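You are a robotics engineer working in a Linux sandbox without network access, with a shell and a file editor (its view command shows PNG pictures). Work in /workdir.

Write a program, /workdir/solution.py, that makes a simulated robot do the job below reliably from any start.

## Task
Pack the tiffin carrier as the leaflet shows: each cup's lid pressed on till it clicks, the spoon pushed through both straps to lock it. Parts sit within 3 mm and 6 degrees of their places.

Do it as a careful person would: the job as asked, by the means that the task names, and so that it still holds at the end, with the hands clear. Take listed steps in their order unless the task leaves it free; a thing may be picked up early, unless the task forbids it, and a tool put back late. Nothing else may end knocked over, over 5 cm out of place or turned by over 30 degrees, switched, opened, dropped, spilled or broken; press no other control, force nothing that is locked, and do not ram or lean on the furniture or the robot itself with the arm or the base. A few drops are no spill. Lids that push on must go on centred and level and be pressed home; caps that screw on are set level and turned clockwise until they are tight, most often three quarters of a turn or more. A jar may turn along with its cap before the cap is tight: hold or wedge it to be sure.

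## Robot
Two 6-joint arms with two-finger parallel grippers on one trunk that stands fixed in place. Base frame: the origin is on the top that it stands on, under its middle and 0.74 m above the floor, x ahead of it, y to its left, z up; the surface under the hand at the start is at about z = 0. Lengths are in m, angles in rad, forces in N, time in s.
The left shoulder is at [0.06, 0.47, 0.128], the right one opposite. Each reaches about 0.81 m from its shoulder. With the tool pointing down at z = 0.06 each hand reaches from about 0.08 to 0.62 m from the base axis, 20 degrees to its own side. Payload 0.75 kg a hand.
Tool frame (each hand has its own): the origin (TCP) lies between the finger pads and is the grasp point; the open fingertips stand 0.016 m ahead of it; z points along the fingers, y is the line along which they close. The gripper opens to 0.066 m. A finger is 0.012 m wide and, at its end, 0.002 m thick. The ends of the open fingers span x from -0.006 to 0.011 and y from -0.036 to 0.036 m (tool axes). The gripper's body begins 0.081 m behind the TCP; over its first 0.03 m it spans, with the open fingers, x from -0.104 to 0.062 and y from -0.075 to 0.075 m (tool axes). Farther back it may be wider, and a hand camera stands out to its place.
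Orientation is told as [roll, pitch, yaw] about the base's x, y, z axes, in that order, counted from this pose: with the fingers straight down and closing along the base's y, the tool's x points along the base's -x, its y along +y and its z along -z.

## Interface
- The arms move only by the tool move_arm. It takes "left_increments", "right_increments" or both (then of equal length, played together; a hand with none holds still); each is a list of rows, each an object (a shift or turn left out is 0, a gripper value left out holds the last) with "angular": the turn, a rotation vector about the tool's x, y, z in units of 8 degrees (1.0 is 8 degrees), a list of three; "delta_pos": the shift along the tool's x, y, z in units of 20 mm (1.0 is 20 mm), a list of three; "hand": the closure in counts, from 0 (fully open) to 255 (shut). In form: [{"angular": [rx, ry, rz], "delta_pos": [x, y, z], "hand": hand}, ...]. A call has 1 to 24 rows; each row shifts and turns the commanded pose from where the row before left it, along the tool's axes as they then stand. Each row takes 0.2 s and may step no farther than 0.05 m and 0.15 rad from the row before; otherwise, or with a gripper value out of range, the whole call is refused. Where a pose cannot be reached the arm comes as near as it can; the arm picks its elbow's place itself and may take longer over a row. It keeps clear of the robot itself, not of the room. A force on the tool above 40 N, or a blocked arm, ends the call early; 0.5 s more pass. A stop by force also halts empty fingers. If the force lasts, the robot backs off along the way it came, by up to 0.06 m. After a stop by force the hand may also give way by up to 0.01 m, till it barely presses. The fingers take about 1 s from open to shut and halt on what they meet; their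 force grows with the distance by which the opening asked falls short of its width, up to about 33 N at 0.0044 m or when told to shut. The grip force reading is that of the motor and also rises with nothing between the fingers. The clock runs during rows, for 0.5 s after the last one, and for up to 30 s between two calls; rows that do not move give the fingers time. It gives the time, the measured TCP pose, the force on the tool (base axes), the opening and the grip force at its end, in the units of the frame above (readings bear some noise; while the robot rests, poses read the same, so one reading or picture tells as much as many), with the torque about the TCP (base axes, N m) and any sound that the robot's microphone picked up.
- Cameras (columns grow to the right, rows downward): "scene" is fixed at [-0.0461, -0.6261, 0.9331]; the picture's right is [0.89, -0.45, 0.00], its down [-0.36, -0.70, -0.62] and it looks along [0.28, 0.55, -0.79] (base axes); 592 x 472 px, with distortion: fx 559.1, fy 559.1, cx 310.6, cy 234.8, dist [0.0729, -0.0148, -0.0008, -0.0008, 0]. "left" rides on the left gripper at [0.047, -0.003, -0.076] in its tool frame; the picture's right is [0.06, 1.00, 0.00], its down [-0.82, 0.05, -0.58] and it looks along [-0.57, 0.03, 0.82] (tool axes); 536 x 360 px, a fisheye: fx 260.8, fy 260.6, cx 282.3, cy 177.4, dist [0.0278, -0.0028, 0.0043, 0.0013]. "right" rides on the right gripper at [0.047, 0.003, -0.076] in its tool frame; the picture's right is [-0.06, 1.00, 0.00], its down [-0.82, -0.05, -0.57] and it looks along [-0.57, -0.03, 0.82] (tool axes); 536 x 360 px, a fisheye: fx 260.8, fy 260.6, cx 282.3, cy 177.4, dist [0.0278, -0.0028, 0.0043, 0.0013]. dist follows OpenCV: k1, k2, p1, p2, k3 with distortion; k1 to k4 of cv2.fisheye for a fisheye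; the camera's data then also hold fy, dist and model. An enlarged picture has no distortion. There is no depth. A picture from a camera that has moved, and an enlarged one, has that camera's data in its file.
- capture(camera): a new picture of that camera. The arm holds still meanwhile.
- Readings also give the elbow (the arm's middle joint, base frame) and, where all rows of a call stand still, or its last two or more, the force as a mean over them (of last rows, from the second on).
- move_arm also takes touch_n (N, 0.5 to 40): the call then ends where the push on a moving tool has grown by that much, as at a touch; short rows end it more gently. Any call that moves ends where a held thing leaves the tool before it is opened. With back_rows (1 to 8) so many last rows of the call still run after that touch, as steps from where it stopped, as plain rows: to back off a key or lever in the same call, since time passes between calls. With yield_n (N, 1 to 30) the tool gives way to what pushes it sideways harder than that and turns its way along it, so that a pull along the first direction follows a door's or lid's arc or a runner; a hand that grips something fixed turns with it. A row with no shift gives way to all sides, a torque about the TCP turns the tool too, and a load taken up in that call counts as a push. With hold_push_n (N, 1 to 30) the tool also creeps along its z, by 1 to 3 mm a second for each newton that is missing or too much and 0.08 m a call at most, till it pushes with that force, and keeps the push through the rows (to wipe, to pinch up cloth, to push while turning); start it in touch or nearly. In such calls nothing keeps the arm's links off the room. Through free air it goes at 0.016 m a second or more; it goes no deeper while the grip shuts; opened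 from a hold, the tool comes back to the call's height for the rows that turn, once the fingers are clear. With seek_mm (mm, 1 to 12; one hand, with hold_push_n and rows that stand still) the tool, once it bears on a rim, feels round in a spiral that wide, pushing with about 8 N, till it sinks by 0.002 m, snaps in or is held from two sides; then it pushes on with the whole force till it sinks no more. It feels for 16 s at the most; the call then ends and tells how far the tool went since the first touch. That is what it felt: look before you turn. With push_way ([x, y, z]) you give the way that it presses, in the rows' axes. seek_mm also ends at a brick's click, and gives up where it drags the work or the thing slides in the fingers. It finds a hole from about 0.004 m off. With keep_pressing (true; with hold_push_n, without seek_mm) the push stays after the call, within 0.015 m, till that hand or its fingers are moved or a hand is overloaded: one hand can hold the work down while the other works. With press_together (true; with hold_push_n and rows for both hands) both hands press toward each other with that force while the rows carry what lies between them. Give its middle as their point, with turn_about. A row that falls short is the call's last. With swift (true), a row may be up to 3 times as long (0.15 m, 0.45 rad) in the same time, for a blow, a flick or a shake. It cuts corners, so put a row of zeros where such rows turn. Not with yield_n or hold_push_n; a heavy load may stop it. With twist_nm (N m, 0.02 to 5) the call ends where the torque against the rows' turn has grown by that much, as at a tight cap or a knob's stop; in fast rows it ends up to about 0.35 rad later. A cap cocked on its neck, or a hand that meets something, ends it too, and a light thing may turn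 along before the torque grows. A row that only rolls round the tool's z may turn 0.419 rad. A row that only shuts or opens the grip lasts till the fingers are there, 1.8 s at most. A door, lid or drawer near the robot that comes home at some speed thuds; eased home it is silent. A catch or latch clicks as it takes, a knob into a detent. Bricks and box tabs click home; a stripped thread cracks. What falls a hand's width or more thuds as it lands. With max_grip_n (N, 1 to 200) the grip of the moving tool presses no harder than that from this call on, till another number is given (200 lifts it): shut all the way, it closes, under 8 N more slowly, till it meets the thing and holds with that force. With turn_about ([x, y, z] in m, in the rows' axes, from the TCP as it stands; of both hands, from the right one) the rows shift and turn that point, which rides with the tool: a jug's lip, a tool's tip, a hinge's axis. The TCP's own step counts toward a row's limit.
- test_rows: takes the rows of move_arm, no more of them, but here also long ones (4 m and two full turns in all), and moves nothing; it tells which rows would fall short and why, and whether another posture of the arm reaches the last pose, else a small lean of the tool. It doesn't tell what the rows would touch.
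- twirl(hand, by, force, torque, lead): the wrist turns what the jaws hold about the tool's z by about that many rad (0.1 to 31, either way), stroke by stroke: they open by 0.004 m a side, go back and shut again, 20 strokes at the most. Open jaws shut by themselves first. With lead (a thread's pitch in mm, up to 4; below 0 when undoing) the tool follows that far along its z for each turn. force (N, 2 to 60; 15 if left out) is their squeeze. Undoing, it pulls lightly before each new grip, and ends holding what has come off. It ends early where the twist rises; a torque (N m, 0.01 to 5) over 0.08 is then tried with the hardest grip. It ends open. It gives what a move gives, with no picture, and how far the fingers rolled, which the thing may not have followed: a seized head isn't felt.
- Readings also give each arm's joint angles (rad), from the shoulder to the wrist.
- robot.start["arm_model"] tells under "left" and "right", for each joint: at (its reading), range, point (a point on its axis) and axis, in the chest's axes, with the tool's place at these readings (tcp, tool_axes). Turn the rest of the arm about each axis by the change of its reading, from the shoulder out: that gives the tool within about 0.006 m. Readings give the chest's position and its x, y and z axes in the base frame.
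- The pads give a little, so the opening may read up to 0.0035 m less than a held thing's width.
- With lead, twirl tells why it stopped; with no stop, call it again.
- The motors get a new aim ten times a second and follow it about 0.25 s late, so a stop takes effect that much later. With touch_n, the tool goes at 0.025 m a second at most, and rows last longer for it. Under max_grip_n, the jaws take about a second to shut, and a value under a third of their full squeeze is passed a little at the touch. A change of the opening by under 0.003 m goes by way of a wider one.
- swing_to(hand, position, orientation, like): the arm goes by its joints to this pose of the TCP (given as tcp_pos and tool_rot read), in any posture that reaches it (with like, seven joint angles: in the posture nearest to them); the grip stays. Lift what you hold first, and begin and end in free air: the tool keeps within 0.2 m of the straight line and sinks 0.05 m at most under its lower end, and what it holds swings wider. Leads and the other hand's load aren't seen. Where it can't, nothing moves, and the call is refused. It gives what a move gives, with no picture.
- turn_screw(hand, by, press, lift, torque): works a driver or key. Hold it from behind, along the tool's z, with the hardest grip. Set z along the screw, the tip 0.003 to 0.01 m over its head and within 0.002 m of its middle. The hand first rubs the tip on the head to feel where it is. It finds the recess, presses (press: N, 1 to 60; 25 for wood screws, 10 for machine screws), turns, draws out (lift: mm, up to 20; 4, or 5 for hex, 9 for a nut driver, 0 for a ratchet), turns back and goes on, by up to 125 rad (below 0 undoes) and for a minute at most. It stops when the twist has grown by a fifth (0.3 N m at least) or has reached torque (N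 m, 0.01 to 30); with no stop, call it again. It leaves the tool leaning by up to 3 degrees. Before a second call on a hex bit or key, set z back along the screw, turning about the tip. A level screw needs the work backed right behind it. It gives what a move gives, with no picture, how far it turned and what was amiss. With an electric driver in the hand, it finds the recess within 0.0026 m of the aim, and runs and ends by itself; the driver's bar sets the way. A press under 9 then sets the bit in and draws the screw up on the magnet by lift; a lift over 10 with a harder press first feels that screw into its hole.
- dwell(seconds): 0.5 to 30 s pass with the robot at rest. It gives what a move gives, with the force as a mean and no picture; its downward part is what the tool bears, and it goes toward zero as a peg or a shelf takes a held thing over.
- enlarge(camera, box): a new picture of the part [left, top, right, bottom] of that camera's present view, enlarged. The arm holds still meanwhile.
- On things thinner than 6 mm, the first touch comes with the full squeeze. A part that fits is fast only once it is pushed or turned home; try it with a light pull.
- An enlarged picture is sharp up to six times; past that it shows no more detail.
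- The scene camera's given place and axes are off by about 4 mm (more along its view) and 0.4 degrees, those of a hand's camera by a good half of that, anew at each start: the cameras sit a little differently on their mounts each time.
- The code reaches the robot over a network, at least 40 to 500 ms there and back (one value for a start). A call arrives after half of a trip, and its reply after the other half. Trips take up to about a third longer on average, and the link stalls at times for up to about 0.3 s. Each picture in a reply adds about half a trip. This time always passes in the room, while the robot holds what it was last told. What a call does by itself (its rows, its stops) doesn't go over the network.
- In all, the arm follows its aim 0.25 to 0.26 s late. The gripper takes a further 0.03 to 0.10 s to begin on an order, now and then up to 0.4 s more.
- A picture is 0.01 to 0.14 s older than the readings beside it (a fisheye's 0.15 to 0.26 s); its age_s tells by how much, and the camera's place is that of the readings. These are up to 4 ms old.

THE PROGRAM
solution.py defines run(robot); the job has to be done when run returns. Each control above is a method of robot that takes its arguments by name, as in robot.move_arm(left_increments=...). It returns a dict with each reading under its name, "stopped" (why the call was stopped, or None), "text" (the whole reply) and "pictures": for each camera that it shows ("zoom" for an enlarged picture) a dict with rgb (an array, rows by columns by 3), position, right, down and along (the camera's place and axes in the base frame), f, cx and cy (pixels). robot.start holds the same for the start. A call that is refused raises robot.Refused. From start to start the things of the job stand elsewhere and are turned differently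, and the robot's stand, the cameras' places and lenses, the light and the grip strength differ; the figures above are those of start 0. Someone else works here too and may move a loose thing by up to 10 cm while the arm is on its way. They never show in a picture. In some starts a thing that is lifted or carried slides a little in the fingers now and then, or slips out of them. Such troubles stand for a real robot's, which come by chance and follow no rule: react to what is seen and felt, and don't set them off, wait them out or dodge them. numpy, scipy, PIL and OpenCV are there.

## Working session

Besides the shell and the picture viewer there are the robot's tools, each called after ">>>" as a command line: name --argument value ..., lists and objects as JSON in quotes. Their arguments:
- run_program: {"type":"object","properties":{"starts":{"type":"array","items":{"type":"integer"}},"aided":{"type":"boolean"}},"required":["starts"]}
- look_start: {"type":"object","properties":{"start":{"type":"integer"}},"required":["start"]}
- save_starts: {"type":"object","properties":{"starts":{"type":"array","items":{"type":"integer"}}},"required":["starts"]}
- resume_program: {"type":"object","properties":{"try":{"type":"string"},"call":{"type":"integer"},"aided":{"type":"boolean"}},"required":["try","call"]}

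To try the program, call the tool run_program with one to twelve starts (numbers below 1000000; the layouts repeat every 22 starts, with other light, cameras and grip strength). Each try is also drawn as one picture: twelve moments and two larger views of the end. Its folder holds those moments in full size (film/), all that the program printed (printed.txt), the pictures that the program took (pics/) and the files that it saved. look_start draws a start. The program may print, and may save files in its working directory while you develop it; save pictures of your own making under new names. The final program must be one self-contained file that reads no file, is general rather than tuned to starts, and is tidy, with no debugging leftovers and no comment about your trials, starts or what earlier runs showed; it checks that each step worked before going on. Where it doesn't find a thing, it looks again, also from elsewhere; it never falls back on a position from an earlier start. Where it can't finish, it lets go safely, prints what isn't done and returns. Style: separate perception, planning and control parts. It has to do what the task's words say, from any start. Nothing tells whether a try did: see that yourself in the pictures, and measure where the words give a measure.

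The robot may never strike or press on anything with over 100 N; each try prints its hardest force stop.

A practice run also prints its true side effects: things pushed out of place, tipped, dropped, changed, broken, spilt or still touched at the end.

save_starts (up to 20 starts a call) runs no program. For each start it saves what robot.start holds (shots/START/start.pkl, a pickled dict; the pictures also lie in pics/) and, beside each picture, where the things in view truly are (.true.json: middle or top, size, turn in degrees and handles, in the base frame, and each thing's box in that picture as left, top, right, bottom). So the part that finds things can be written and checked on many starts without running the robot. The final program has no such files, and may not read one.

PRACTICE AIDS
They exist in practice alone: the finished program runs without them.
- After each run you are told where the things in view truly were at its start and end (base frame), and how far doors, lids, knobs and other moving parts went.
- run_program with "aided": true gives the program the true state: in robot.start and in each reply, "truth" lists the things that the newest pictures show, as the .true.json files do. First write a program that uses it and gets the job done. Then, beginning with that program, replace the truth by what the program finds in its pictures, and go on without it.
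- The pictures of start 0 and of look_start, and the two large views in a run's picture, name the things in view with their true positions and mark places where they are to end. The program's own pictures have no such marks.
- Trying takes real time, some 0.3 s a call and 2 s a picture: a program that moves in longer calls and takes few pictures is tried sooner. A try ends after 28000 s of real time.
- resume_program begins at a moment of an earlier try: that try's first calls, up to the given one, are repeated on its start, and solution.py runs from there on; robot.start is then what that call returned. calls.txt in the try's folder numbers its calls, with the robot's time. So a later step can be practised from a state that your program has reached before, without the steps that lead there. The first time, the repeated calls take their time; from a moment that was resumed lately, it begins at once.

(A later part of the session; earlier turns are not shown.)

>>> run_program --starts '[118,121,129,115,124,110,111,117,127,128,116,126]' --aided true

```text
start 118: the program ran to its end; ended at 857 s after 660 calls; force stops 0; side effects: none; picture: runs/024_start118/film.png
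truly, at the start (base frame, m): tiffin frame middle [0.383, 0.27, 0.102], turned -53.0 degrees; rice tier middle [0.256, 0.53, 0.031], turned 52.0 degrees; empty tier middle [0.441, 0.478, 0.031], turned -97.0 degrees; pickle cup middle [0.162, 0.343, 0.016], turned -113.0 degrees; pickle cup middle [0.528, 0.171, 0.016], turned -102.0 degrees; pickle cup middle [0.361, 0.086, 0.016], turned -174.0 degrees; empty tier middle [0.545, 0.723, 0.031], turned 79.0 degrees; chutney cup middle [0.009, 0.109, 0.016], turned 2.0 degrees; chutney cup middle [0.11, 0.227, 0.016], turned 6.0 degrees; chutney cup middle [0.56, 0.269, 0.016], turned -72.0 degrees; tiffin cover middle [0.192, 0.768, 0.025], turned -17.0 degrees; locking spoon middle [0.5, -0.002, 0.013], turned -90.0 degrees; cup lid middle [0.327, -0.05, 0.01], turned -68.0 degrees; cup lid middle [0.414, -0.081, 0.01], turned -20.0 degrees; cup lid middle [0.567, 0.016, 0.01], turned -90.0 degrees; cup lid middle [0.231, -0.092, 0.01], turned 144.0 degrees
truly, at the end (base frame, m): tiffin frame middle [0.379, 0.269, 0.102], turned -54.0 degrees; rice tier middle [0.379, 0.269, 0.036], turned -55.0 degrees; empty tier middle [0.379, 0.269, 0.092], turned 126.0 degrees; empty tier middle [0.378, 0.27, 0.148], turned 126.0 degrees; chutney cup middle [0.009, 0.109, 0.016], turned 2.0 degrees; chutney cup middle [0.11, 0.227, 0.016], turned 6.0 degrees; chutney cup middle [0.352, 0.251, 0.139], turned -145.0 degrees; tiffin cover middle [0.192, 0.768, 0.025], turned -17.0 degrees; locking spoon middle [0.5, -0.002, 0.013], turned -90.0 degrees; cup lid middle [0.414, -0.081, 0.01], turned -20.0 degrees; cup lid middle [0.231, -0.092, 0.01], turned 144.0 degrees; cup lid middle [0.675, -0.042, 0.01], turned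 -63.0 degrees; parts board middle [0.33, -0.875, 0.008], turned -90.0 degrees; outer burner cap middle [0.367, -0.875, 0.023], turned -90.0 degrees; priming dish middle [0.367, -0.787, 0.015], turned -90.0 degrees
chutney cup: the fingers missed it
chutney cup: the arm stopped in row 4 (left hand): the held thing left the tool; the commanded pose is now the measured one
chutney cup: it has slipped out of the fingers
Not finished: the chutney cup is nowhere to be seen. Not packed: chutney cup, chutney cup, chutney cup, lid, lid, lid, cover, spoon.

start 121: the program ran to its end; ended at 2380 s after 1730 calls; force stops 0; side effects: none; picture: runs/024_start121/film.png
truly, at the start (base frame, m): tiffin frame middle [0.429, 0.28, 0.102], turned 20.0 degrees; rice tier middle [0.258, 0.454, 0.031], turned 177.0 degrees; empty tier middle [0.431, 0.513, 0.031], turned -99.0 degrees; pickle cup middle [0.263, 0.308, 0.016], turned -65.0 degrees; pickle cup middle [0.242, 0.159, 0.016], turned -145.0 degrees; pickle cup middle [0.692, 0.025, 0.016], turned -35.0 degrees; empty tier middle [0.508, 0.746, 0.031], turned -145.0 degrees; chutney cup middle [0.248, 0.058, 0.016], turned -91.0 degrees; chutney cup middle [0.181, 0.304, 0.016], turned 95.0 degrees; chutney cup middle [0.103, 0.031, 0.016], turned -153.0 degrees; tiffin cover middle [0.317, 0.72, 0.025], turned 81.0 degrees; locking spoon middle [0.505, 0.0, 0.013], turned -92.0 degrees; cup lid middle [0.237, -0.025, 0.01], turned 180.0 degrees; cup lid middle [0.169, -0.108, 0.01], turned -60.0 degrees; cup lid middle [0.357, 0.101, 0.01], turned 79.0 degrees; cup lid middle [0.365, 0.015, 0.01], turned -9.0 degrees
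truly, at the end (base frame, m): tiffin frame middle [0.591, 0.346, 0.102], turned 27.0 degrees; rice tier middle [0.591, 0.345, 0.036], turned -153.0 degrees; empty tier middle [0.591, 0.345, 0.092], turned -153.0 degrees; empty tier middle [0.591, 0.345, 0.148], turned -153.0 degrees; tiffin cover middle [0.59, 0.345, 0.198], turned 28.0 degrees; locking spoon middle [0.148, 0.001, 0.002], turned 60.0 degrees; parts board middle [0.33, -0.875, 0.008], turned -90.0 degrees; outer burner cap middle [0.367, -0.875, 0.023], turned -90.0 degrees; priming dish middle [0.367, -0.787, 0.015], turned -90.0 degrees
spoon: it does not go in
spoon: the frame has been moved
spoon: it does not go in
spoon: it does not go in
spoon: it does not go in
spoon: it does not go in
spoon: it does not go in
spoon: it does not go in
spoon: it does not go in
spoon: it does not go in
spoon: it has turned in the fingers
Not finished: the spoon could not be brought to its place. Not packed: spoon.

start 129: the program ran to its end; ended at 1418 s after 1054 calls; force stops 0; side effects: none; picture: runs/024_start129/film.png
truly, at the start (base frame, m): tiffin frame middle [0.368, 0.138, 0.102], turned 63.0 degrees; rice tier middle [0.171, 0.267, 0.031], turned 5.0 degrees; empty tier middle [0.39, 0.397, 0.031], turned -5.0 degrees; pickle cup middle [0.186, 0.037, 0.016], turned 167.0 degrees; pickle cup middle [0.521, 0.062, 0.016], turned -160.0 degrees; pickle cup middle [0.175, 0.129, 0.016], turned 45.0 degrees; empty tier middle [0.514, 0.605, 0.031], turned -57.0 degrees; chutney cup middle [0.249, -0.096, 0.016], turned -90.0 degrees; chutney cup middle [0.145, -0.072, 0.016], turned -11.0 degrees; chutney cup middle [0.442, -0.031, 0.016], turned 141.0 degrees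; tiffin cover middle [0.283, 0.572, 0.025], turned -18.0 degrees; locking spoon middle [0.613, -0.112, 0.013], turned -62.0 degrees; cup lid middle [0.348, -0.11, 0.01], turned 64.0 degrees; cup lid middle [0.431, -0.132, 0.01], turned 87.0 degrees; cup lid middle [0.199, -0.191, 0.01], turned 143.0 degrees; cup lid middle [0.08, -0.205, 0.01], turned -90.0 degrees
truly, at the end (base frame, m): tiffin frame middle [0.369, 0.138, 0.102], turned 68.0 degrees; rice tier middle [0.37, 0.139, 0.036], turned -111.0 degrees; empty tier middle [0.369, 0.138, 0.092], turned -111.0 degrees; empty tier middle [0.37, 0.139, 0.148], turned -112.0 degrees; tiffin cover middle [0.369, 0.139, 0.198], turned 69.0 degrees; locking spoon middle [0.38, 0.165, 0.182], turned 68.0 degrees; parts board middle [0.33, -1.025, 0.008], turned -90.0 degrees; priming dish middle [0.367, -0.937, 0.015], turned -90.0 degrees; cooker tank middle [0.37, -0.74, 0.057], turned -90.0 degrees; outer burner cap middle [0.367, -1.025, 0.023], turned -90.0 degrees; cooker leg middle [0.221, -0.527, 0.106], turned -90.0 degrees; pump plunger middle [0.218, -0.574, 0.046], turned -88.0 degrees
rice tier: its lugs are elsewhere than they seemed

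start 115: the program ran to its end; ended at 1857 s after 1245 calls; force stops 0; side effects: none; picture: runs/024_start115/film.png
truly, at the start (base frame, m): tiffin frame middle [0.375, 0.106, 0.102], turned -97.0 degrees; rice tier middle [0.167, 0.317, 0.031], turned -114.0 degrees; empty tier middle [0.382, 0.304, 0.031], turned -17.0 degrees; pickle cup middle [0.206, 0.104, 0.016], turned -53.0 degrees; pickle cup middle [0.106, 0.115, 0.016], turned -103.0 degrees; pickle cup middle [0.534, 0.104, 0.016], turned -138.0 degrees; empty tier middle [0.51, 0.534, 0.031], turned -2.0 degrees; chutney cup middle [0.136, -0.109, 0.016], turned 62.0 degrees; chutney cup middle [0.327, -0.078, 0.016], turned -171.0 degrees; chutney cup middle [0.536, -0.026, 0.016], turned -84.0 degrees; tiffin cover middle [0.246, 0.609, 0.025], turned 139.0 degrees; locking spoon middle [0.478, -0.214, 0.013], turned -104.0 degrees; cup lid middle [0.238, -0.147, 0.01], turned 97.0 degrees; cup lid middle [0.242, -0.001, 0.01], turned 79.0 degrees; cup lid middle [0.632, -0.122, 0.01], turned -93.0 degrees; cup lid middle [0.325, -0.2, 0.01], turned -98.0 degrees
truly, at the end (base frame, m): tiffin frame middle [0.371, 0.034, 0.102], turned -91.0 degrees; rice tier middle [0.371, 0.035, 0.036], turned 89.0 degrees; empty tier middle [0.372, 0.034, 0.092], turned 89.0 degrees; empty tier middle [0.371, 0.035, 0.148], turned -91.0 degrees; tiffin cover middle [0.371, 0.035, 0.198], turned 89.0 degrees; locking spoon middle [0.371, 0.064, 0.182], turned 89.0 degrees; parts board middle [0.33, -1.025, 0.008], turned -90.0 degrees; priming dish middle [0.367, -0.937, 0.015], turned -90.0 degrees; cooker tank middle [0.37, -0.74, 0.057], turned -90.0 degrees; cooker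 leg middle [0.211, -0.526, 0.106], turned -102.0 degrees; outer burner cap middle [0.367, -1.025, 0.023], turned -90.0 degrees; pump plunger middle [0.215, -0.574, 0.046], turned -90.0 degrees
empty tier: its lugs are elsewhere than they seemed
empty tier: its lugs are elsewhere than they seemed
lid: the arm stopped in row 8 (right hand): the arm was blocked (upper arm on something outside); the commanded pose is now the measured one
spoon: the frame has been moved

start 124: the program ran to its end; ended at 1175 s after 908 calls; force stops 0; side effects: none; picture: runs/024_start124/film.png
truly, at the start (base frame, m): tiffin frame middle [0.374, 0.233, 0.102], turned -93.0 degrees; rice tier middle [0.177, 0.313, 0.031], turned 172.0 degrees; empty tier middle [0.412, 0.424, 0.031], turned -87.0 degrees; pickle cup middle [0.153, -0.002, 0.016], turned -128.0 degrees; pickle cup middle [0.41, 0.108, 0.016], turned -163.0 degrees; pickle cup middle [0.09, 0.151, 0.016], turned 51.0 degrees; empty tier middle [0.491, 0.688, 0.031], turned 29.0 degrees; chutney cup middle [0.239, 0.201, 0.016], turned 127.0 degrees; chutney cup middle [0.317, -0.003, 0.016], turned -91.0 degrees; chutney cup middle [0.278, 0.102, 0.016], turned 136.0 degrees; tiffin cover middle [0.204, 0.638, 0.025], turned 102.0 degrees; locking spoon middle [0.572, -0.052, 0.013], turned -57.0 degrees; cup lid middle [0.245, -0.084, 0.01], turned -90.0 degrees; cup lid middle [0.053, -0.09, 0.01], turned 15.0 degrees; cup lid middle [0.435, -0.024, 0.01], turned -26.0 degrees; cup lid middle [0.149, -0.154, 0.01], turned -60.0 degrees
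truly, at the end (base frame, m): tiffin frame middle [0.374, 0.232, 0.102], turned -91.0 degrees; rice tier middle [0.373, 0.231, 0.036], turned 89.0 degrees; empty tier middle [0.374, 0.231, 0.092], turned -91.0 degrees; empty tier middle [0.374, 0.232, 0.148], turned -91.0 degrees; tiffin cover middle [0.374, 0.232, 0.198], turned 89.0 degrees; locking spoon middle [0.375, 0.261, 0.182], turned 89.0 degrees; parts board middle [0.33, -0.925, 0.008], turned -90.0 degrees; outer burner cap middle [0.367, -0.925, 0.023], turned -90.0 degrees; priming dish middle [0.367, -0.837, 0.015], turned -90.0 degrees
empty tier: its lugs are elsewhere than they seemed

start 110: the program ran to its end; ended at 1517 s after 1081 calls; force stops 0; side effects: none; picture: runs/024_start110/film.png
truly, at the start (base frame, m): tiffin frame middle [0.367, 0.162, 0.102], turned -167.0 degrees; rice tier middle [0.141, 0.313, 0.031], turned -17.0 degrees; empty tier middle [0.326, 0.339, 0.031], turned -1.0 degrees; pickle cup middle [0.153, 0.007, 0.016], turned 91.0 degrees; pickle cup middle [0.082, -0.138, 0.016], turned -6.0 degrees; pickle cup middle [0.146, 0.118, 0.016], turned 99.0 degrees; empty tier middle [0.541, 0.535, 0.031], turned -83.0 degrees; chutney cup middle [0.437, 0.024, 0.016], turned -26.0 degrees; chutney cup middle [0.344, -0.158, 0.016], turned 4.0 degrees; chutney cup middle [0.408, -0.066, 0.016], turned -105.0 degrees; tiffin cover middle [0.317, 0.519, 0.025], turned -70.0 degrees; locking spoon middle [0.5, -0.152, 0.013], turned -90.0 degrees; cup lid middle [0.101, -0.257, 0.01], turned -63.0 degrees; cup lid middle [0.19, -0.112, 0.01], turned 3.0 degrees; cup lid middle [0.6, -0.248, 0.01], turned 70.0 degrees; cup lid middle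 [0.238, 0.009, 0.01], turned -177.0 degrees
truly, at the end (base frame, m): tiffin frame middle [0.369, 0.162, 0.102], turned -169.0 degrees; rice tier middle [0.37, 0.162, 0.036], turned -169.0 degrees; empty tier middle [0.369, 0.161, 0.092], turned 11.0 degrees; empty tier middle [0.369, 0.163, 0.148], turned -169.0 degrees; tiffin cover middle [0.371, 0.162, 0.198], turned -169.0 degrees; locking spoon middle [0.341, 0.157, 0.182], turned -169.0 degrees; cooker tank middle [0.37, -0.74, 0.057], turned -90.0 degrees; priming dish middle [0.367, -0.937, 0.015], turned -90.0 degrees; parts board middle [0.33, -1.025, 0.008], turned -90.0 degrees; cooker leg middle [0.215, -0.522, 0.106], turned -100.0 degrees; pump plunger middle [0.215, -0.574, 0.046], turned -90.0 degrees; outer burner cap middle [0.367, -1.025, 0.023], turned -90.0 degrees

start 111: the program ran to its end; ended at 1794 s after 1151 calls; force stops 0; side effects: none; picture: runs/024_start111/film.png
truly, at the start (base frame, m): tiffin frame middle [0.363, 0.063, 0.102], turned -93.0 degrees; rice tier middle [0.089, 0.133, 0.031], turned 179.0 degrees; empty tier middle [0.383, 0.236, 0.031], turned -92.0 degrees; pickle cup middle [0.412, -0.071, 0.016], turned 112.0 degrees; pickle cup middle [0.271, -0.094, 0.016], turned -165.0 degrees; pickle cup middle [0.643, -0.293, 0.016], turned -34.0 degrees; empty tier middle [0.629, 0.401, 0.031], turned 155.0 degrees; chutney cup middle [0.23, 0.117, 0.016], turned 173.0 degrees; chutney cup middle [0.433, -0.172, 0.016], turned -175.0 degrees; chutney cup middle [0.516, 0.01, 0.016], turned 88.0 degrees; tiffin cover middle [0.164, 0.316, 0.025], turned 172.0 degrees; locking spoon middle [0.5, -0.253, 0.013], turned -90.0 degrees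; cup lid middle [0.138, -0.23, 0.01], turned 130.0 degrees; cup lid middle [0.125, 0.011, 0.01], turned -156.0 degrees; cup lid middle [0.239, -0.248, 0.01], turned -88.0 degrees; cup lid middle [0.209, -0.374, 0.01], turned -105.0 degrees
truly, at the end (base frame, m): tiffin frame middle [0.294, 0.047, 0.102], turned -89.0 degrees; rice tier middle [0.294, 0.048, 0.036], turned 90.0 degrees; empty tier middle [0.294, 0.047, 0.092], turned 90.0 degrees; empty tier middle [0.293, 0.046, 0.148], turned 90.0 degrees; tiffin cover middle [0.294, 0.048, 0.198], turned 91.0 degrees; locking spoon middle [0.294, 0.077, 0.182], turned 91.0 degrees; cooker leg middle [0.215, -0.622, 0.106], turned -90.0 degrees; pump plunger middle [0.215, -0.674, 0.046], turned -90.0 degrees; cooker leg middle [0.215, -0.57, 0.106], turned -90.0 degrees; cooker tank middle [0.37, -0.84, 0.057], turned -90.0 degrees
empty tier: its lugs are elsewhere than they seemed
pickle cup: it does not go in
pickle cup: it does not go in
pickle cup: it does not go in

start 117: the program ran to its end; ended at 1805 s after 1043 calls; force stops 0; side effects: none; picture: runs/024_start117/film.png
truly, at the start (base frame, m): tiffin frame middle [0.381, 0.107, 0.102], turned -112.0 degrees; rice tier middle [0.104, 0.302, 0.031], turned 168.0 degrees; empty tier middle [0.369, 0.338, 0.031], turned -72.0 degrees; pickle cup middle [0.199, 0.156, 0.016], turned 38.0 degrees; pickle cup middle [0.166, 0.064, 0.016], turned 95.0 degrees; pickle cup middle [0.542, 0.073, 0.016], turned 135.0 degrees; empty tier middle [0.538, 0.558, 0.031], turned -92.0 degrees; chutney cup middle [0.303, -0.158, 0.016], turned -92.0 degrees; chutney cup middle [0.089, -0.033, 0.016], turned 6.0 degrees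; chutney cup middle [0.604, -0.23, 0.016], turned 118.0 degrees; tiffin cover middle [0.269, 0.555, 0.025], turned 155.0 degrees; locking spoon middle [0.521, -0.132, 0.013], turned -94.0 degrees; cup lid middle [0.191, -0.195, 0.01], turned -2.0 degrees; cup lid middle [0.401, -0.201, 0.01], turned -92.0 degrees; cup lid middle [0.444, -0.043, 0.01], turned 177.0 degrees; cup lid middle [0.376, -0.287, 0.01], turned -29.0 degrees
truly, at the end (base frame, m): tiffin frame middle [0.381, 0.107, 0.102], turned -112.0 degrees; rice tier middle [0.381, 0.106, 0.036], turned 68.0 degrees; empty tier middle [0.382, 0.106, 0.092], turned -112.0 degrees; empty tier middle [0.382, 0.107, 0.148], turned -112.0 degrees; tiffin cover middle [0.381, 0.106, 0.198], turned 68.0 degrees; locking spoon middle [0.391, 0.133, 0.182], turned 68.0 degrees; parts board middle [0.33, -1.025, 0.008], turned -90.0 degrees; priming dish middle [0.367, -0.937, 0.015], turned -90.0 degrees; cooker tank middle [0.37, -0.74, 0.057], turned -90.0 degrees; outer burner cap middle [0.367, -1.025, 0.023], turned -90.0 degrees; cooker leg middle [0.211, -0.527, 0.106], turned -91.0 degrees
chutney cup: the arm stopped in row 9 (left hand): the held thing left the tool; the commanded pose is now the measured one
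chutney cup: it has slipped out of the fingers
chutney cup: the arm stopped in row 9 (left hand): the held thing left the tool; the commanded pose is now the measured one
chutney cup: it has slipped out of the fingers

start 127: the program ran to its end; ended at 1830 s after 1186 calls; force stops 0; side effects: none; picture: runs/024_start127/film.png
truly, at the start (base frame, m): tiffin frame middle [0.389, 0.076, 0.102], turned -86.0 degrees; rice tier middle [0.161, 0.136, 0.031], turned -86.0 degrees; empty tier middle [0.44, 0.247, 0.031], turned -178.0 degrees; pickle cup middle [0.139, -0.083, 0.016], turned -164.0 degrees; pickle cup middle [0.123, -0.217, 0.016], turned -56.0 degrees; pickle cup middle [0.437, -0.061, 0.016], turned -97.0 degrees; empty tier middle [0.43, 0.453, 0.031], turned -143.0 degrees; chutney cup middle [0.201, 0.004, 0.016], turned 154.0 degrees; chutney cup middle [0.228, -0.113, 0.016], turned -130.0 degrees; chutney cup middle [0.588, -0.24, 0.016], turned 167.0 degrees; tiffin cover middle [0.148, 0.324, 0.025], turned 2.0 degrees; locking spoon middle [0.491, -0.267, 0.013], turned -89.0 degrees; cup lid middle [0.325, -0.106, 0.01], turned -15.0 degrees; cup lid middle [0.276, -0.211, 0.01], turned -67.0 degrees; cup lid middle [0.404, -0.207, 0.01], turned 29.0 degrees; cup lid middle [0.126, -0.347, 0.01], turned 40.0 degrees
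truly, at the end (base frame, m): tiffin frame middle [0.391, 0.072, 0.102], turned -83.0 degrees; rice tier middle [0.391, 0.071, 0.036], turned -83.0 degrees; empty tier middle [0.391, 0.071, 0.092], turned -82.0 degrees; empty tier middle [0.391, 0.071, 0.148], turned 97.0 degrees; tiffin cover middle [0.391, 0.072, 0.198], turned -83.0 degrees; locking spoon middle [0.387, 0.101, 0.182], turned 97.0 degrees; cooker leg middle [0.215, -0.622, 0.106], turned -90.0 degrees; pump plunger middle [0.215, -0.674, 0.046], turned -90.0 degrees; cooker leg middle [0.215, -0.57, 0.106], turned -90.0 degrees; cooker tank middle [0.37, -0.84, 0.057], turned -90.0 degrees; cooker leg middle [0.219, -0.522, 0.106], turned -97.0 degrees; rod holder middle [0.215, -0.57, 0.02], turned -90.0 degrees
pickle cup: it is not where it was
lid: it did not click
chutney cup: the arm stopped in row 8 (left hand): the held thing left the tool; the commanded pose is now the measured one
chutney cup: it has slipped out of the fingers

start 128: the program ran to its end; ended at 1527 s after 1165 calls; force stops 0; side effects: none; picture: runs/024_start128/film.png
truly, at the start (base frame, m): tiffin frame middle [0.351, 0.134, 0.102], turned -86.0 degrees; rice tier middle [0.171, 0.251, 0.031], turned 0.0 degrees; empty tier middle [0.43, 0.321, 0.031], turned -87.0 degrees; pickle cup middle [0.298, -0.1, 0.016], turned 115.0 degrees; pickle cup middle [0.064, -0.152, 0.016], turned 68.0 degrees; pickle cup middle [0.393, 0.015, 0.016], turned -175.0 degrees; empty tier middle [0.542, 0.544, 0.031], turned -153.0 degrees; chutney cup middle [0.19, -0.22, 0.016], turned -108.0 degrees; chutney cup middle [0.201, 0.123, 0.016], turned -133.0 degrees; chutney cup middle [0.496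, -0.011, 0.016], turned 96.0 degrees; tiffin cover middle [0.224, 0.493, 0.025], turned -13.0 degrees; locking spoon middle [0.523, -0.179, 0.013], turned -89.0 degrees; cup lid middle [0.333, -0.205, 0.01], turned -99.0 degrees; cup lid middle [0.644, -0.114, 0.01], turned 137.0 degrees; cup lid middle [0.447, -0.09, 0.01], turned -91.0 degrees; cup lid middle [0.207, -0.03, 0.01], turned 62.0 degrees
truly, at the end (base frame, m): tiffin frame middle [0.352, 0.136, 0.102], turned -86.0 degrees; rice tier middle [0.352, 0.136, 0.036], turned -85.0 degrees; empty tier middle [0.352, 0.137, 0.092], turned 94.0 degrees; empty tier middle [0.352, 0.136, 0.148], turned 94.0 degrees; tiffin cover middle [0.352, 0.136, 0.198], turned 94.0 degrees; locking spoon middle [0.35, 0.166, 0.182], turned 94.0 degrees; cooker tank middle [0.37, -0.74, 0.057], turned -90.0 degrees; priming dish middle [0.367, -0.937, 0.015], turned -90.0 degrees; parts board middle [0.33, -1.025, 0.008], turned -90.0 degrees; cooker leg middle [0.219, -0.526, 0.106], turned -101.0 degrees; outer burner cap middle [0.367, -1.025, 0.023], turned -90.0 degrees
rice tier: it is not where it was
lid: it has turned in the fingers
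lid: it does not go in

start 116: the program ran to its end; ended at 515 s after 429 calls; force stops 0; side effects: none; picture: runs/024_start116/film.png
truly, at the start (base frame, m): tiffin frame middle [0.186, 0.154, 0.102], turned 79.0 degrees; rice tier middle [0.187, 0.343, 0.031], turned 1.0 degrees; empty tier middle [0.369, 0.312, 0.031], turned 79.0 degrees; pickle cup middle [0.25, 0.02, 0.016], turned -88.0 degrees; pickle cup middle [0.437, 0.167, 0.016], turned 75.0 degrees; pickle cup middle [0.309, -0.143, 0.016], turned -69.0 degrees; empty tier middle [0.471, 0.537, 0.031], turned 171.0 degrees; chutney cup middle [0.221, -0.113, 0.016], turned 54.0 degrees; chutney cup middle [0.5, 0.063, 0.016], turned -49.0 degrees; chutney cup middle [0.454, -0.034, 0.016], turned 91.0 degrees; tiffin cover middle [0.253, 0.604, 0.025], turned 162.0 degrees; locking spoon middle [0.517, -0.154, 0.013], turned -92.0 degrees; cup lid middle [0.091, -0.138, 0.01], turned 76.0 degrees; cup lid middle [0.717, -0.162, 0.01], turned -72.0 degrees; cup lid middle [0.369, 0.069, 0.01], turned 34.0 degrees; cup lid middle [0.175, -0.213, 0.01], turned -67.0 degrees
truly, at the end (base frame, m): tiffin frame middle [0.186, 0.154, 0.102], turned 79.0 degrees; rice tier middle [0.185, 0.153, 0.036], turned -101.0 degrees; empty tier middle [0.186, 0.153, 0.092], turned 79.0 degrees; pickle cup middle [0.154, 0.159, 0.083], turned -83.0 degrees; pickle cup middle [0.197, 0.121, 0.083], turned -88.0 degrees; pickle cup middle [0.412, -0.047, 0.03], turned -65.0 degrees; empty tier middle [0.471, 0.537, 0.031], turned 171.0 degrees; chutney cup middle [0.221, -0.113, 0.016], turned 54.0 degrees; chutney cup middle [0.5, 0.063, 0.016], turned -49.0 degrees; chutney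 cup middle [0.455, -0.034, 0.016], turned 92.0 degrees; tiffin cover middle [0.253, 0.604, 0.025], turned 162.0 degrees; locking spoon middle [0.517, -0.154, 0.013], turned -92.0 degrees; cup lid middle [0.091, -0.138, 0.01], turned 76.0 degrees; cup lid middle [0.717, -0.162, 0.01], turned -72.0 degrees; cup lid middle [0.369, 0.069, 0.01], turned 34.0 degrees; cup lid middle [0.175, -0.213, 0.01], turned -67.0 degrees
pickle cup: the arm stopped in row 8 (left hand): the held thing left the tool; the commanded pose is now the measured one
pickle cup: it has slipped out of the fingers
pickle cup: the arm stopped in row 9 (left hand): the held thing left the tool; the commanded pose is now the measured one
pickle cup: it has slipped out of the fingers
Not finished: the pickle cup is nowhere to be seen. Not packed: pickle cup, lid, lid, lid, empty tier, chutney cup, chutney cup, chutney cup, lid, lid, lid, cover, spoon.

start 126: the program ran to its end; ended at 1287 s after 874 calls; force stops 0; side effects: none; picture: runs/024_start126/film.png
truly, at the start (base frame, m): tiffin frame middle [0.469, 0.291, 0.102], turned 113.0 degrees; rice tier middle [0.244, 0.402, 0.031], turned 87.0 degrees; empty tier middle [0.485, 0.472, 0.031], turned -90.0 degrees; pickle cup middle [0.416, -0.081, 0.016], turned -148.0 degrees; pickle cup middle [0.187, 0.133, 0.016], turned 86.0 degrees; pickle cup middle [0.417, 0.101, 0.016], turned -89.0 degrees; empty tier middle [0.469, 0.708, 0.031], turned -84.0 degrees; chutney cup middle [0.189, 0.042, 0.016], turned -84.0 degrees; chutney cup middle [0.31, 0.029, 0.016], turned -113.0 degrees; chutney cup middle [0.205, 0.276, 0.016], turned 6.0 degrees; tiffin cover middle [0.194, 0.634, 0.025], turned 156.0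 degrees; locking spoon middle [0.487, -0.013, 0.013], turned -91.0 degrees; cup lid middle [0.302, -0.084, 0.01], turned -4.0 degrees; cup lid middle [0.105, 0.074, 0.01], turned 110.0 degrees; cup lid middle [0.305, 0.282, 0.01], turned -28.0 degrees; cup lid middle [0.195, -0.135, 0.01], turned 68.0 degrees
truly, at the end (base frame, m): tiffin frame middle [0.468, 0.291, 0.102], turned 111.0 degrees; rice tier middle [0.468, 0.292, 0.036], turned -69.0 degrees; empty tier middle [0.469, 0.292, 0.092], turned 111.0 degrees; empty tier middle [0.468, 0.29, 0.148], turned -70.0 degrees; tiffin cover middle [0.469, 0.29, 0.198], turned 111.0 degrees; locking spoon middle [0.458, 0.318, 0.182], turned 111.0 degrees; parts board middle [0.33, -0.875, 0.008], turned -90.0 degrees; outer burner cap middle [0.367, -0.875, 0.023], turned -90.0 degrees; priming dish middle [0.367, -0.787, 0.015], turned -90.0 degrees
```

```bash
cd /workdir; for s in 118 116 117 127; do echo "--- $s"; grep -n "SETBACK\|!!" runs/024_start$s/dev.txt | cut -c1-170; done; cat tools/show.sh
```

```text
--- 118
380:287   390   !! move_arm None ['heard: snap']
447:326   443   !! move_arm None ['heard: snap']
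528:374   511   !! move_arm None ['heard: snap']
696:489   660 ** SETBACK the fingers missed it
764:543   737   !! move_arm stopped in row 4 (left hand): the held thing left the tool; the commanded pose is now the measured one ['stopped in row 4 (left hand): the hel
765:543   737 ** SETBACK the arm stopped in row 4 (left hand): the held thing left the tool; the commanded pose is now the measured one
768:545   740 ** SETBACK it has slipped out of the fingers
--- 116
321:296   373   !! move_arm stopped in row 8 (left hand): the held thing left the tool; the commanded pose is now the measured one ['stopped in row 8 (left hand): the hel
322:296   373 ** SETBACK the arm stopped in row 8 (left hand): the held thing left the tool; the commanded pose is now the measured one
324:297   374 ** SETBACK it has slipped out of the fingers
341:311   394   !! move_arm stopped in row 9 (left hand): the held thing left the tool; the commanded pose is now the measured one ['stopped in row 9 (left hand): the hel
342:311   394 ** SETBACK the arm stopped in row 9 (left hand): the held thing left the tool; the commanded pose is now the measured one
344:312   395 ** SETBACK it has slipped out of the fingers
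--- 117
389:292   478   !! move_arm None ['heard: snap']
489:367   620   !! move_arm None ['heard: snap']
601:449   770   !! move_arm None ['heard: snap']
764:565   968   !! move_arm stopped in row 9 (left hand): the held thing left the tool; the commanded pose is now the measured one ['stopped in row 9 (left hand): the hel
765:565   968 ** SETBACK the arm stopped in row 9 (left hand): the held thing left the tool; the commanded pose is now the measured one
767:566   969 ** SETBACK it has slipped out of the fingers
782:581   994   !! move_arm stopped in row 9 (left hand): the held thing left the tool; the commanded pose is now the measured one ['stopped in row 9 (left hand): the hel
783:581   994 ** SETBACK the arm stopped in row 9 (left hand): the held thing left the tool; the commanded pose is now the measured one
785:582   995 ** SETBACK it has slipped out of the fingers
1004:732  1259   !! move_arm None ['heard: snap']
1106:810  1397   !! move_arm None ['heard: snap']
1209:891  1543   !! move_arm None ['heard: snap']
--- 127
157:170   255 ** SETBACK it is not where it was
466:394   610   !! move_arm None ['heard: snap']
575:474   739   !! move_arm None ['heard: snap']
690:560   884 ** SETBACK it did not click
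968:773  1191   !! move_arm stopped in row 8 (left hand): the held thing left the tool; the commanded pose is now the measured one ['stopped in row 8 (left hand): the hel
969:773  1191 ** SETBACK the arm stopped in row 8 (left hand): the held thing left the tool; the commanded pose is now the measured one
971:774  1192 ** SETBACK it has slipped out of the fingers
1109:880  1361   !! move_arm None ['heard: snap']
1250:975  1504   !! move_arm None ['heard: snap']
1324:1025  1582   !! move_arm None ['heard: snap']
#!/bin/bash
# show.sh RUN from to [pattern to drop]
awk -v a=$2 -v b=$3 '$1>=a && $1<=b' /workdir/runs/$1/dev.txt | grep -v "None \['stops so far: [0-9]*'\]\|${4:-   fit }" | sed 's/ dq \[[^]]*\]//; s/  */ /g' | cut -c1-${W:-160}
```

```bash
cd /workdir; tools/show.sh 024_start116 280 330; echo; tools/show.sh 024_start117 552 600 | head -50
```

```text
282 354 mv l [ 305 -101 204] miss [0.4 0.5 3.8] F [0.0, 0.1, 0.4]
283 354 see frame True n 720 q s81/s83 sur 1 [-0. 0.1 0. ] [ 0. -0. 0.] err [-1.1 -0.3 -0.1] yaw -0.0 tilt 0.1/0
284 357 mv l [ 305 -103 112] miss [0. 0.3 0.3] F [-0.2, 1.7, -1.1]
285 359 grip 66.0 -> 65.5 0.1
286 359 see pickle cup True n 104 q l81/l80 sur 2 [-0.1 -0.1 0. ] [0. 0. 0.] err [-0.8 -0.1 -0. ] tilt 0.0/0
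286 359 see lid True n 35 q l77/l74 sur 4 [-0. -0. 0.] [0. 0. 0.] err far
286 359 see lid True n 60 q l83/l82 sur 4 [ 0. 0. -0.] [ 0. 0. -0.] err far
287 361 mv l [ 325 -124 68] miss [-0.6 -0.4 -0.6] F [9.2, -21.8, 1.9]
288 361 see pickle cup True n 197 q l97/l97 sur 4 [ 0. -0. -0.] [-0. -0. 0.] err [-0.8 -0.1 -0. ] tilt 0.0/0
289 364 mv l [ 326 -124 46] miss [ 0.7 -0.2 1.4] F [-2.1, 6.9, -2.6]
290 365 mv l [ 326 -124 43] miss [ 0.6 -0.9 1.3] F [-3.2, 7.2, -2.5]
291 366 mv l [ 326 -125 43] miss [ 0.5 -1. 1.3] F [-3.9, 7.6, -2.2]
292 367 mv l [ 325 -123 43] miss [-0.2 0.2 1.7] F [0.5, -2.4, -1.0]
293 369 mv l [ 326 -124 44] miss [ 0.3 -0.6 2.2] F [-1.4, 3.2, -1.9]
294 370 mv l [ 325 -122 43] miss [-0.2 1.1 1.3] F [-8.5, 19.4, -4.1]
295 371 grip 0.0 -> 3.3 31.7
296 373 !! move_arm stopped in row 8 (left hand): the held thing left the tool; the commanded pose is now the measured one ['stopped in row 8 (left hand): the h
296 373 ** SETBACK the arm stopped in row 8 (left hand): the held thing left the tool; the commanded pose is now the measured one
297 374 grip 0.0 -> 0.0 25.0
297 374 ** SETBACK it has slipped out of the fingers
298 374 == plan pickle cup at [ 308. -138.] by left cost 4.7/1.6 w 3 lean -24 cpu 1
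300 379 mv l [305 -98 110] miss [-0.2 0.6 -1. ] F [-3.5, 7.7, -3.8]
301 381 grip 66.0 -> 65.9 0.0
302 381 see pickle cup True n 105 q l84/l84 sur 0 [-0. 0. -0.] [ 0. -0. 0.] err [-0.2 -0.3 0. ] tilt 0.0/0
302 381 see lid True n 34 q l79/l85 sur 4 [-0. -0. 0.] [ 0. 0. -0.] err far
302 381 see chutney cup True n 28 q l100/l100 sur 1 [-0.1 -0. 0. ] [-0. -0. -0.] err [-1.1 0.1 -0. ] tilt 0.0/0
302 381 see lid True n 60 q l77/l80 sur 3 [ 0. 0. -0.] [ 0. 0. -0.] err far
303 383 mv l [ 325 -118 68] miss [-0.4 0.6 -0.8] F [-6.9, 17.7, -5.9]
304 383 see pickle cup True n 196 q l98/l99 sur 2 [0. 0. 0.] [-0. 0. 0.] err [-0.1 -0.1 0. ] tilt 0.0/0
305 386 mv l [ 325 -119 43] miss [ 0.1 -0.3 -1.2] F [4.8, -8.7, 0.0]
306 387 mv l [ 325 -119 41] miss [ 0.2 -0.2 -0.2] F [1.5, -4.0, -0.8]
307 388 grip 0.0 -> 3.3 31.7
308 390 mv l [ 324 -118 79] miss [-1.2 1. -2.3] F [-3.1, 6.8, -4.2]
309 390 see pickle cup True n 136 q l96/l96 sur 1 [1. 0. 0.8] [-0.3 -0.1 0.2] err [-0.1 0.2 -0. ] tilt 0.1/0
311 394 !! move_arm stopped in row 9 (left hand): the held thing left the tool; the commanded pose is now the measured one ['stopped in row 9 (left hand): the h
311 394 ** SETBACK the arm stopped in row 9 (left hand): the held thing left the tool; the commanded pose is now the measured one
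312 395 grip 0.0 -> 0.0 24.8
312 395 ** SETBACK it has slipped out of the fingers
317 404 mv l [300 470 310] miss [ 0.1 -0. 0.4] F [-2.3, -0.5, -5.5]
328 409 mv l [300 469 311] miss [-0. -0.7 0.7] F [1.3, -0.1, 1.1]
329 410 grip 66.0 -> 65.5 0.1

554 948 mv l [124 -26 250] miss [ 1.6 -0.4 -0. ] F [2.0, -7.5, 2.5]
555 948 see frame True n 703 q s77/s78 sur 0 [0. 0. 0.] [ 0. -0. -0.] err [ 3.1 8.9 -0.2] yaw -0.0 tilt 0.0/0
556 952 mv l [121 -25 111] miss [-1.1 0.1 0.2] F [0.2, -5.4, 0.6]
557 954 grip 66.0 -> 66.0 0.0
558 954 see chutney cup True n 102 q l91/l91 sur 3 [-0.1 -0.1 0. ] [-0. 0. 0.] err [3.7 8.7 0. ] tilt 0.0/0
559 957 mv l [113 -39 69] miss [-1.5 -0.7 1.1] F [0.0, 3.0, -3.9]
560 957 see chutney cup True n 185 q l94/l93 sur 1 [-0. -0. -0.] [-0. 0. 0.] err [3.7 8.7 0. ] tilt 0.0/0
561 960 mv l [114 -38 44] miss [-0.9 0.4 -0. ] F [-1.3, 5.2, -2.5]
562 962 mv l [115 -38 39] miss [ 0.1 0.2 -2. ] F [0.0, -0.9, -1.5]
563 963 mv l [115 -39 39] miss [-0.1 -0.6 -1.4] F [1.7, -12.4, -0.1]
564 965 grip 0.0 -> 3.0 32.9
565 968 !! move_arm stopped in row 9 (left hand): the held thing left the tool; the commanded pose is now the measured one ['stopped in row 9 (left hand): the h
565 968 ** SETBACK the arm stopped in row 9 (left hand): the held thing left the tool; the commanded pose is now the measured one
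566 969 grip 0.0 -> 0.0 25.1
566 969 ** SETBACK it has slipped out of the fingers
568 969 == plan chutney cup at [146. -67.] by left cost 1.0/0.8 w 3 lean -12 cpu 0
570 975 mv l [169 -47 110] miss [ 0.6 -0. -0.4] F [2.2, -8.3, 2.1]
571 977 grip 66.0 -> 66.0 0.0
572 977 see chutney cup True n 102 q l81/l81 sur 1 [0. 0.1 0. ] [-0. -0. 0.1] err [3.3 8.1 0. ] tilt 0.0/0
572 977 see lid True n 60 q l80/l73 sur 7 [ 0.1 0. -0. ] [ 0. 0. -0.] err [2.9 7.3 0. ] tilt 0.1/0
573 981 mv l [171 -60 68] miss [-0.3 1.4 0.2] F [-2.6, 13.7, -5.4]
574 981 see chutney cup True n 184 q l95/l95 sur 1 [-0. -0. -0.] [-0. 0. 0.] err [3.2 7.9 0. ] tilt 0.0/0
575 984 mv l [172 -60 41] miss [ 0.2 1. -2.8] F [-0.5, 4.9, -3.8]
576 986 mv l [172 -61 41] miss [-0. 0. 0.6] F [2.1, -11.4, 0.8]
577 987 grip 0.0 -> 3.2 32.8
578 989 mv l [171 -61 80] miss [-0.2 0.3 -1.1] F [0.1, -4.0, -0.9]
579 989 see chutney cup True n 141 q l90/l82 sur 1 [ 0.9 -0.5 -0.3] [-0.2 0. 0.4] err [ 3. 7.7 -0.1] tilt 0.4/0
581 994 !! move_arm stopped in row 9 (left hand): the held thing left the tool; the commanded pose is now the measured one ['stopped in row 9 (left hand): the h
581 994 ** SETBACK the arm stopped in row 9 (left hand): the held thing left the tool; the commanded pose is now the measured one
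582 995 grip 0.0 -> 0.0 25.3
582 995 ** SETBACK it has slipped out of the fingers
583 995 == plan chutney cup at [305. -38.] by left cost 1.7/0.8 w 3 lean -12 cpu 0
585 1002 mv l [290 -10 111] miss [-1. 1.3 0.5] F [0.6, -0.9, -2.2]
586 1004 grip 66.0 -> 66.0 0.1
587 1004 see chutney cup True n 98 q l76/l74 sur 5 [ 1.2 -1.9 -0. ] [-0. 0. -0.1] err [ 3.8 8.5 -0. ] tilt 0.0/0
588 1007 mv l [306 -14 68] miss [-0.5 -0.3 -0.1] F [-0.6, 0.6, -2.2]
589 1007 see chutney cup True n 184 q l94/l94 sur 0 [-0.1 0. 0. ] [ 0. -0. 0.] err [ 3.7 8.6 -0. ] tilt 0.0/0
590 1010 mv l [306 -14 45] miss [-0.1 -0.8 1. ] F [-3.8, 9.4, -3.9]
591 1012 mv l [306 -14 42] miss [-0.2 -0.4 1.2] F [-3.8, 10.8, -2.9]
592 1013 grip 0.0 -> 3.2 33.5
593 1016 mv l [307 -14 122] miss [ 0.4 -0.4 -0.2] F [-4.0, 11.3, -6.5]
594 1016 see chutney cup True n 142 q l94/l95 sur 0 [0.3 0.5 0.2] [ 0.2 -0.3 0.4] err [ 3.4 8.9 -0.3] tilt 0.5/0
596 1022 mv l [397 106 280] miss [-0.9 0.1 -0.5] F [-2.6, 4.2, -5.5]
598 1022 see chutney cup True n 141 180 q l94/l94/s91/s89 sur 0 3 [-0.5 0.7 0.8] [ 0.1 0.2 -0.2] err [3. 9.2 0.8] tilt 0.2/0
598 1022 see frame True n 146 1155 q l75/l72/s78/s79 sur 1 0 [ 0. -0.1 0. ] [ 0. -0. -0.1] err [ 3.2 8.8 -0.2] yaw -0.1 tilt 0.0/0
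598 1022 see empty tier True n 90 516 q l75/l76/s84/s84 sur 2 1 [-0. -0. 0.] [ 0. -0. -0.] err [ 2.6 8.2 -0.5] yaw -0.1 tilt 0.3/0
598 1022 see chutney cup True n 17 104 q l100/l100/s86/s86 sur 1 1 [ 0.1 -0. 0.1] [-0. 0. 0.2] err [ 3.5 9.3 -0.3] tilt 0.2/0
598 1022 AT chutney cup True [ 0.6 1.1 115.2] [0.1 0. 0. ] 
599 1027 mv l [398 105 232] miss [ 0.4 -0.3 -0.6] F [10.6, -13.9, 7.8]
```

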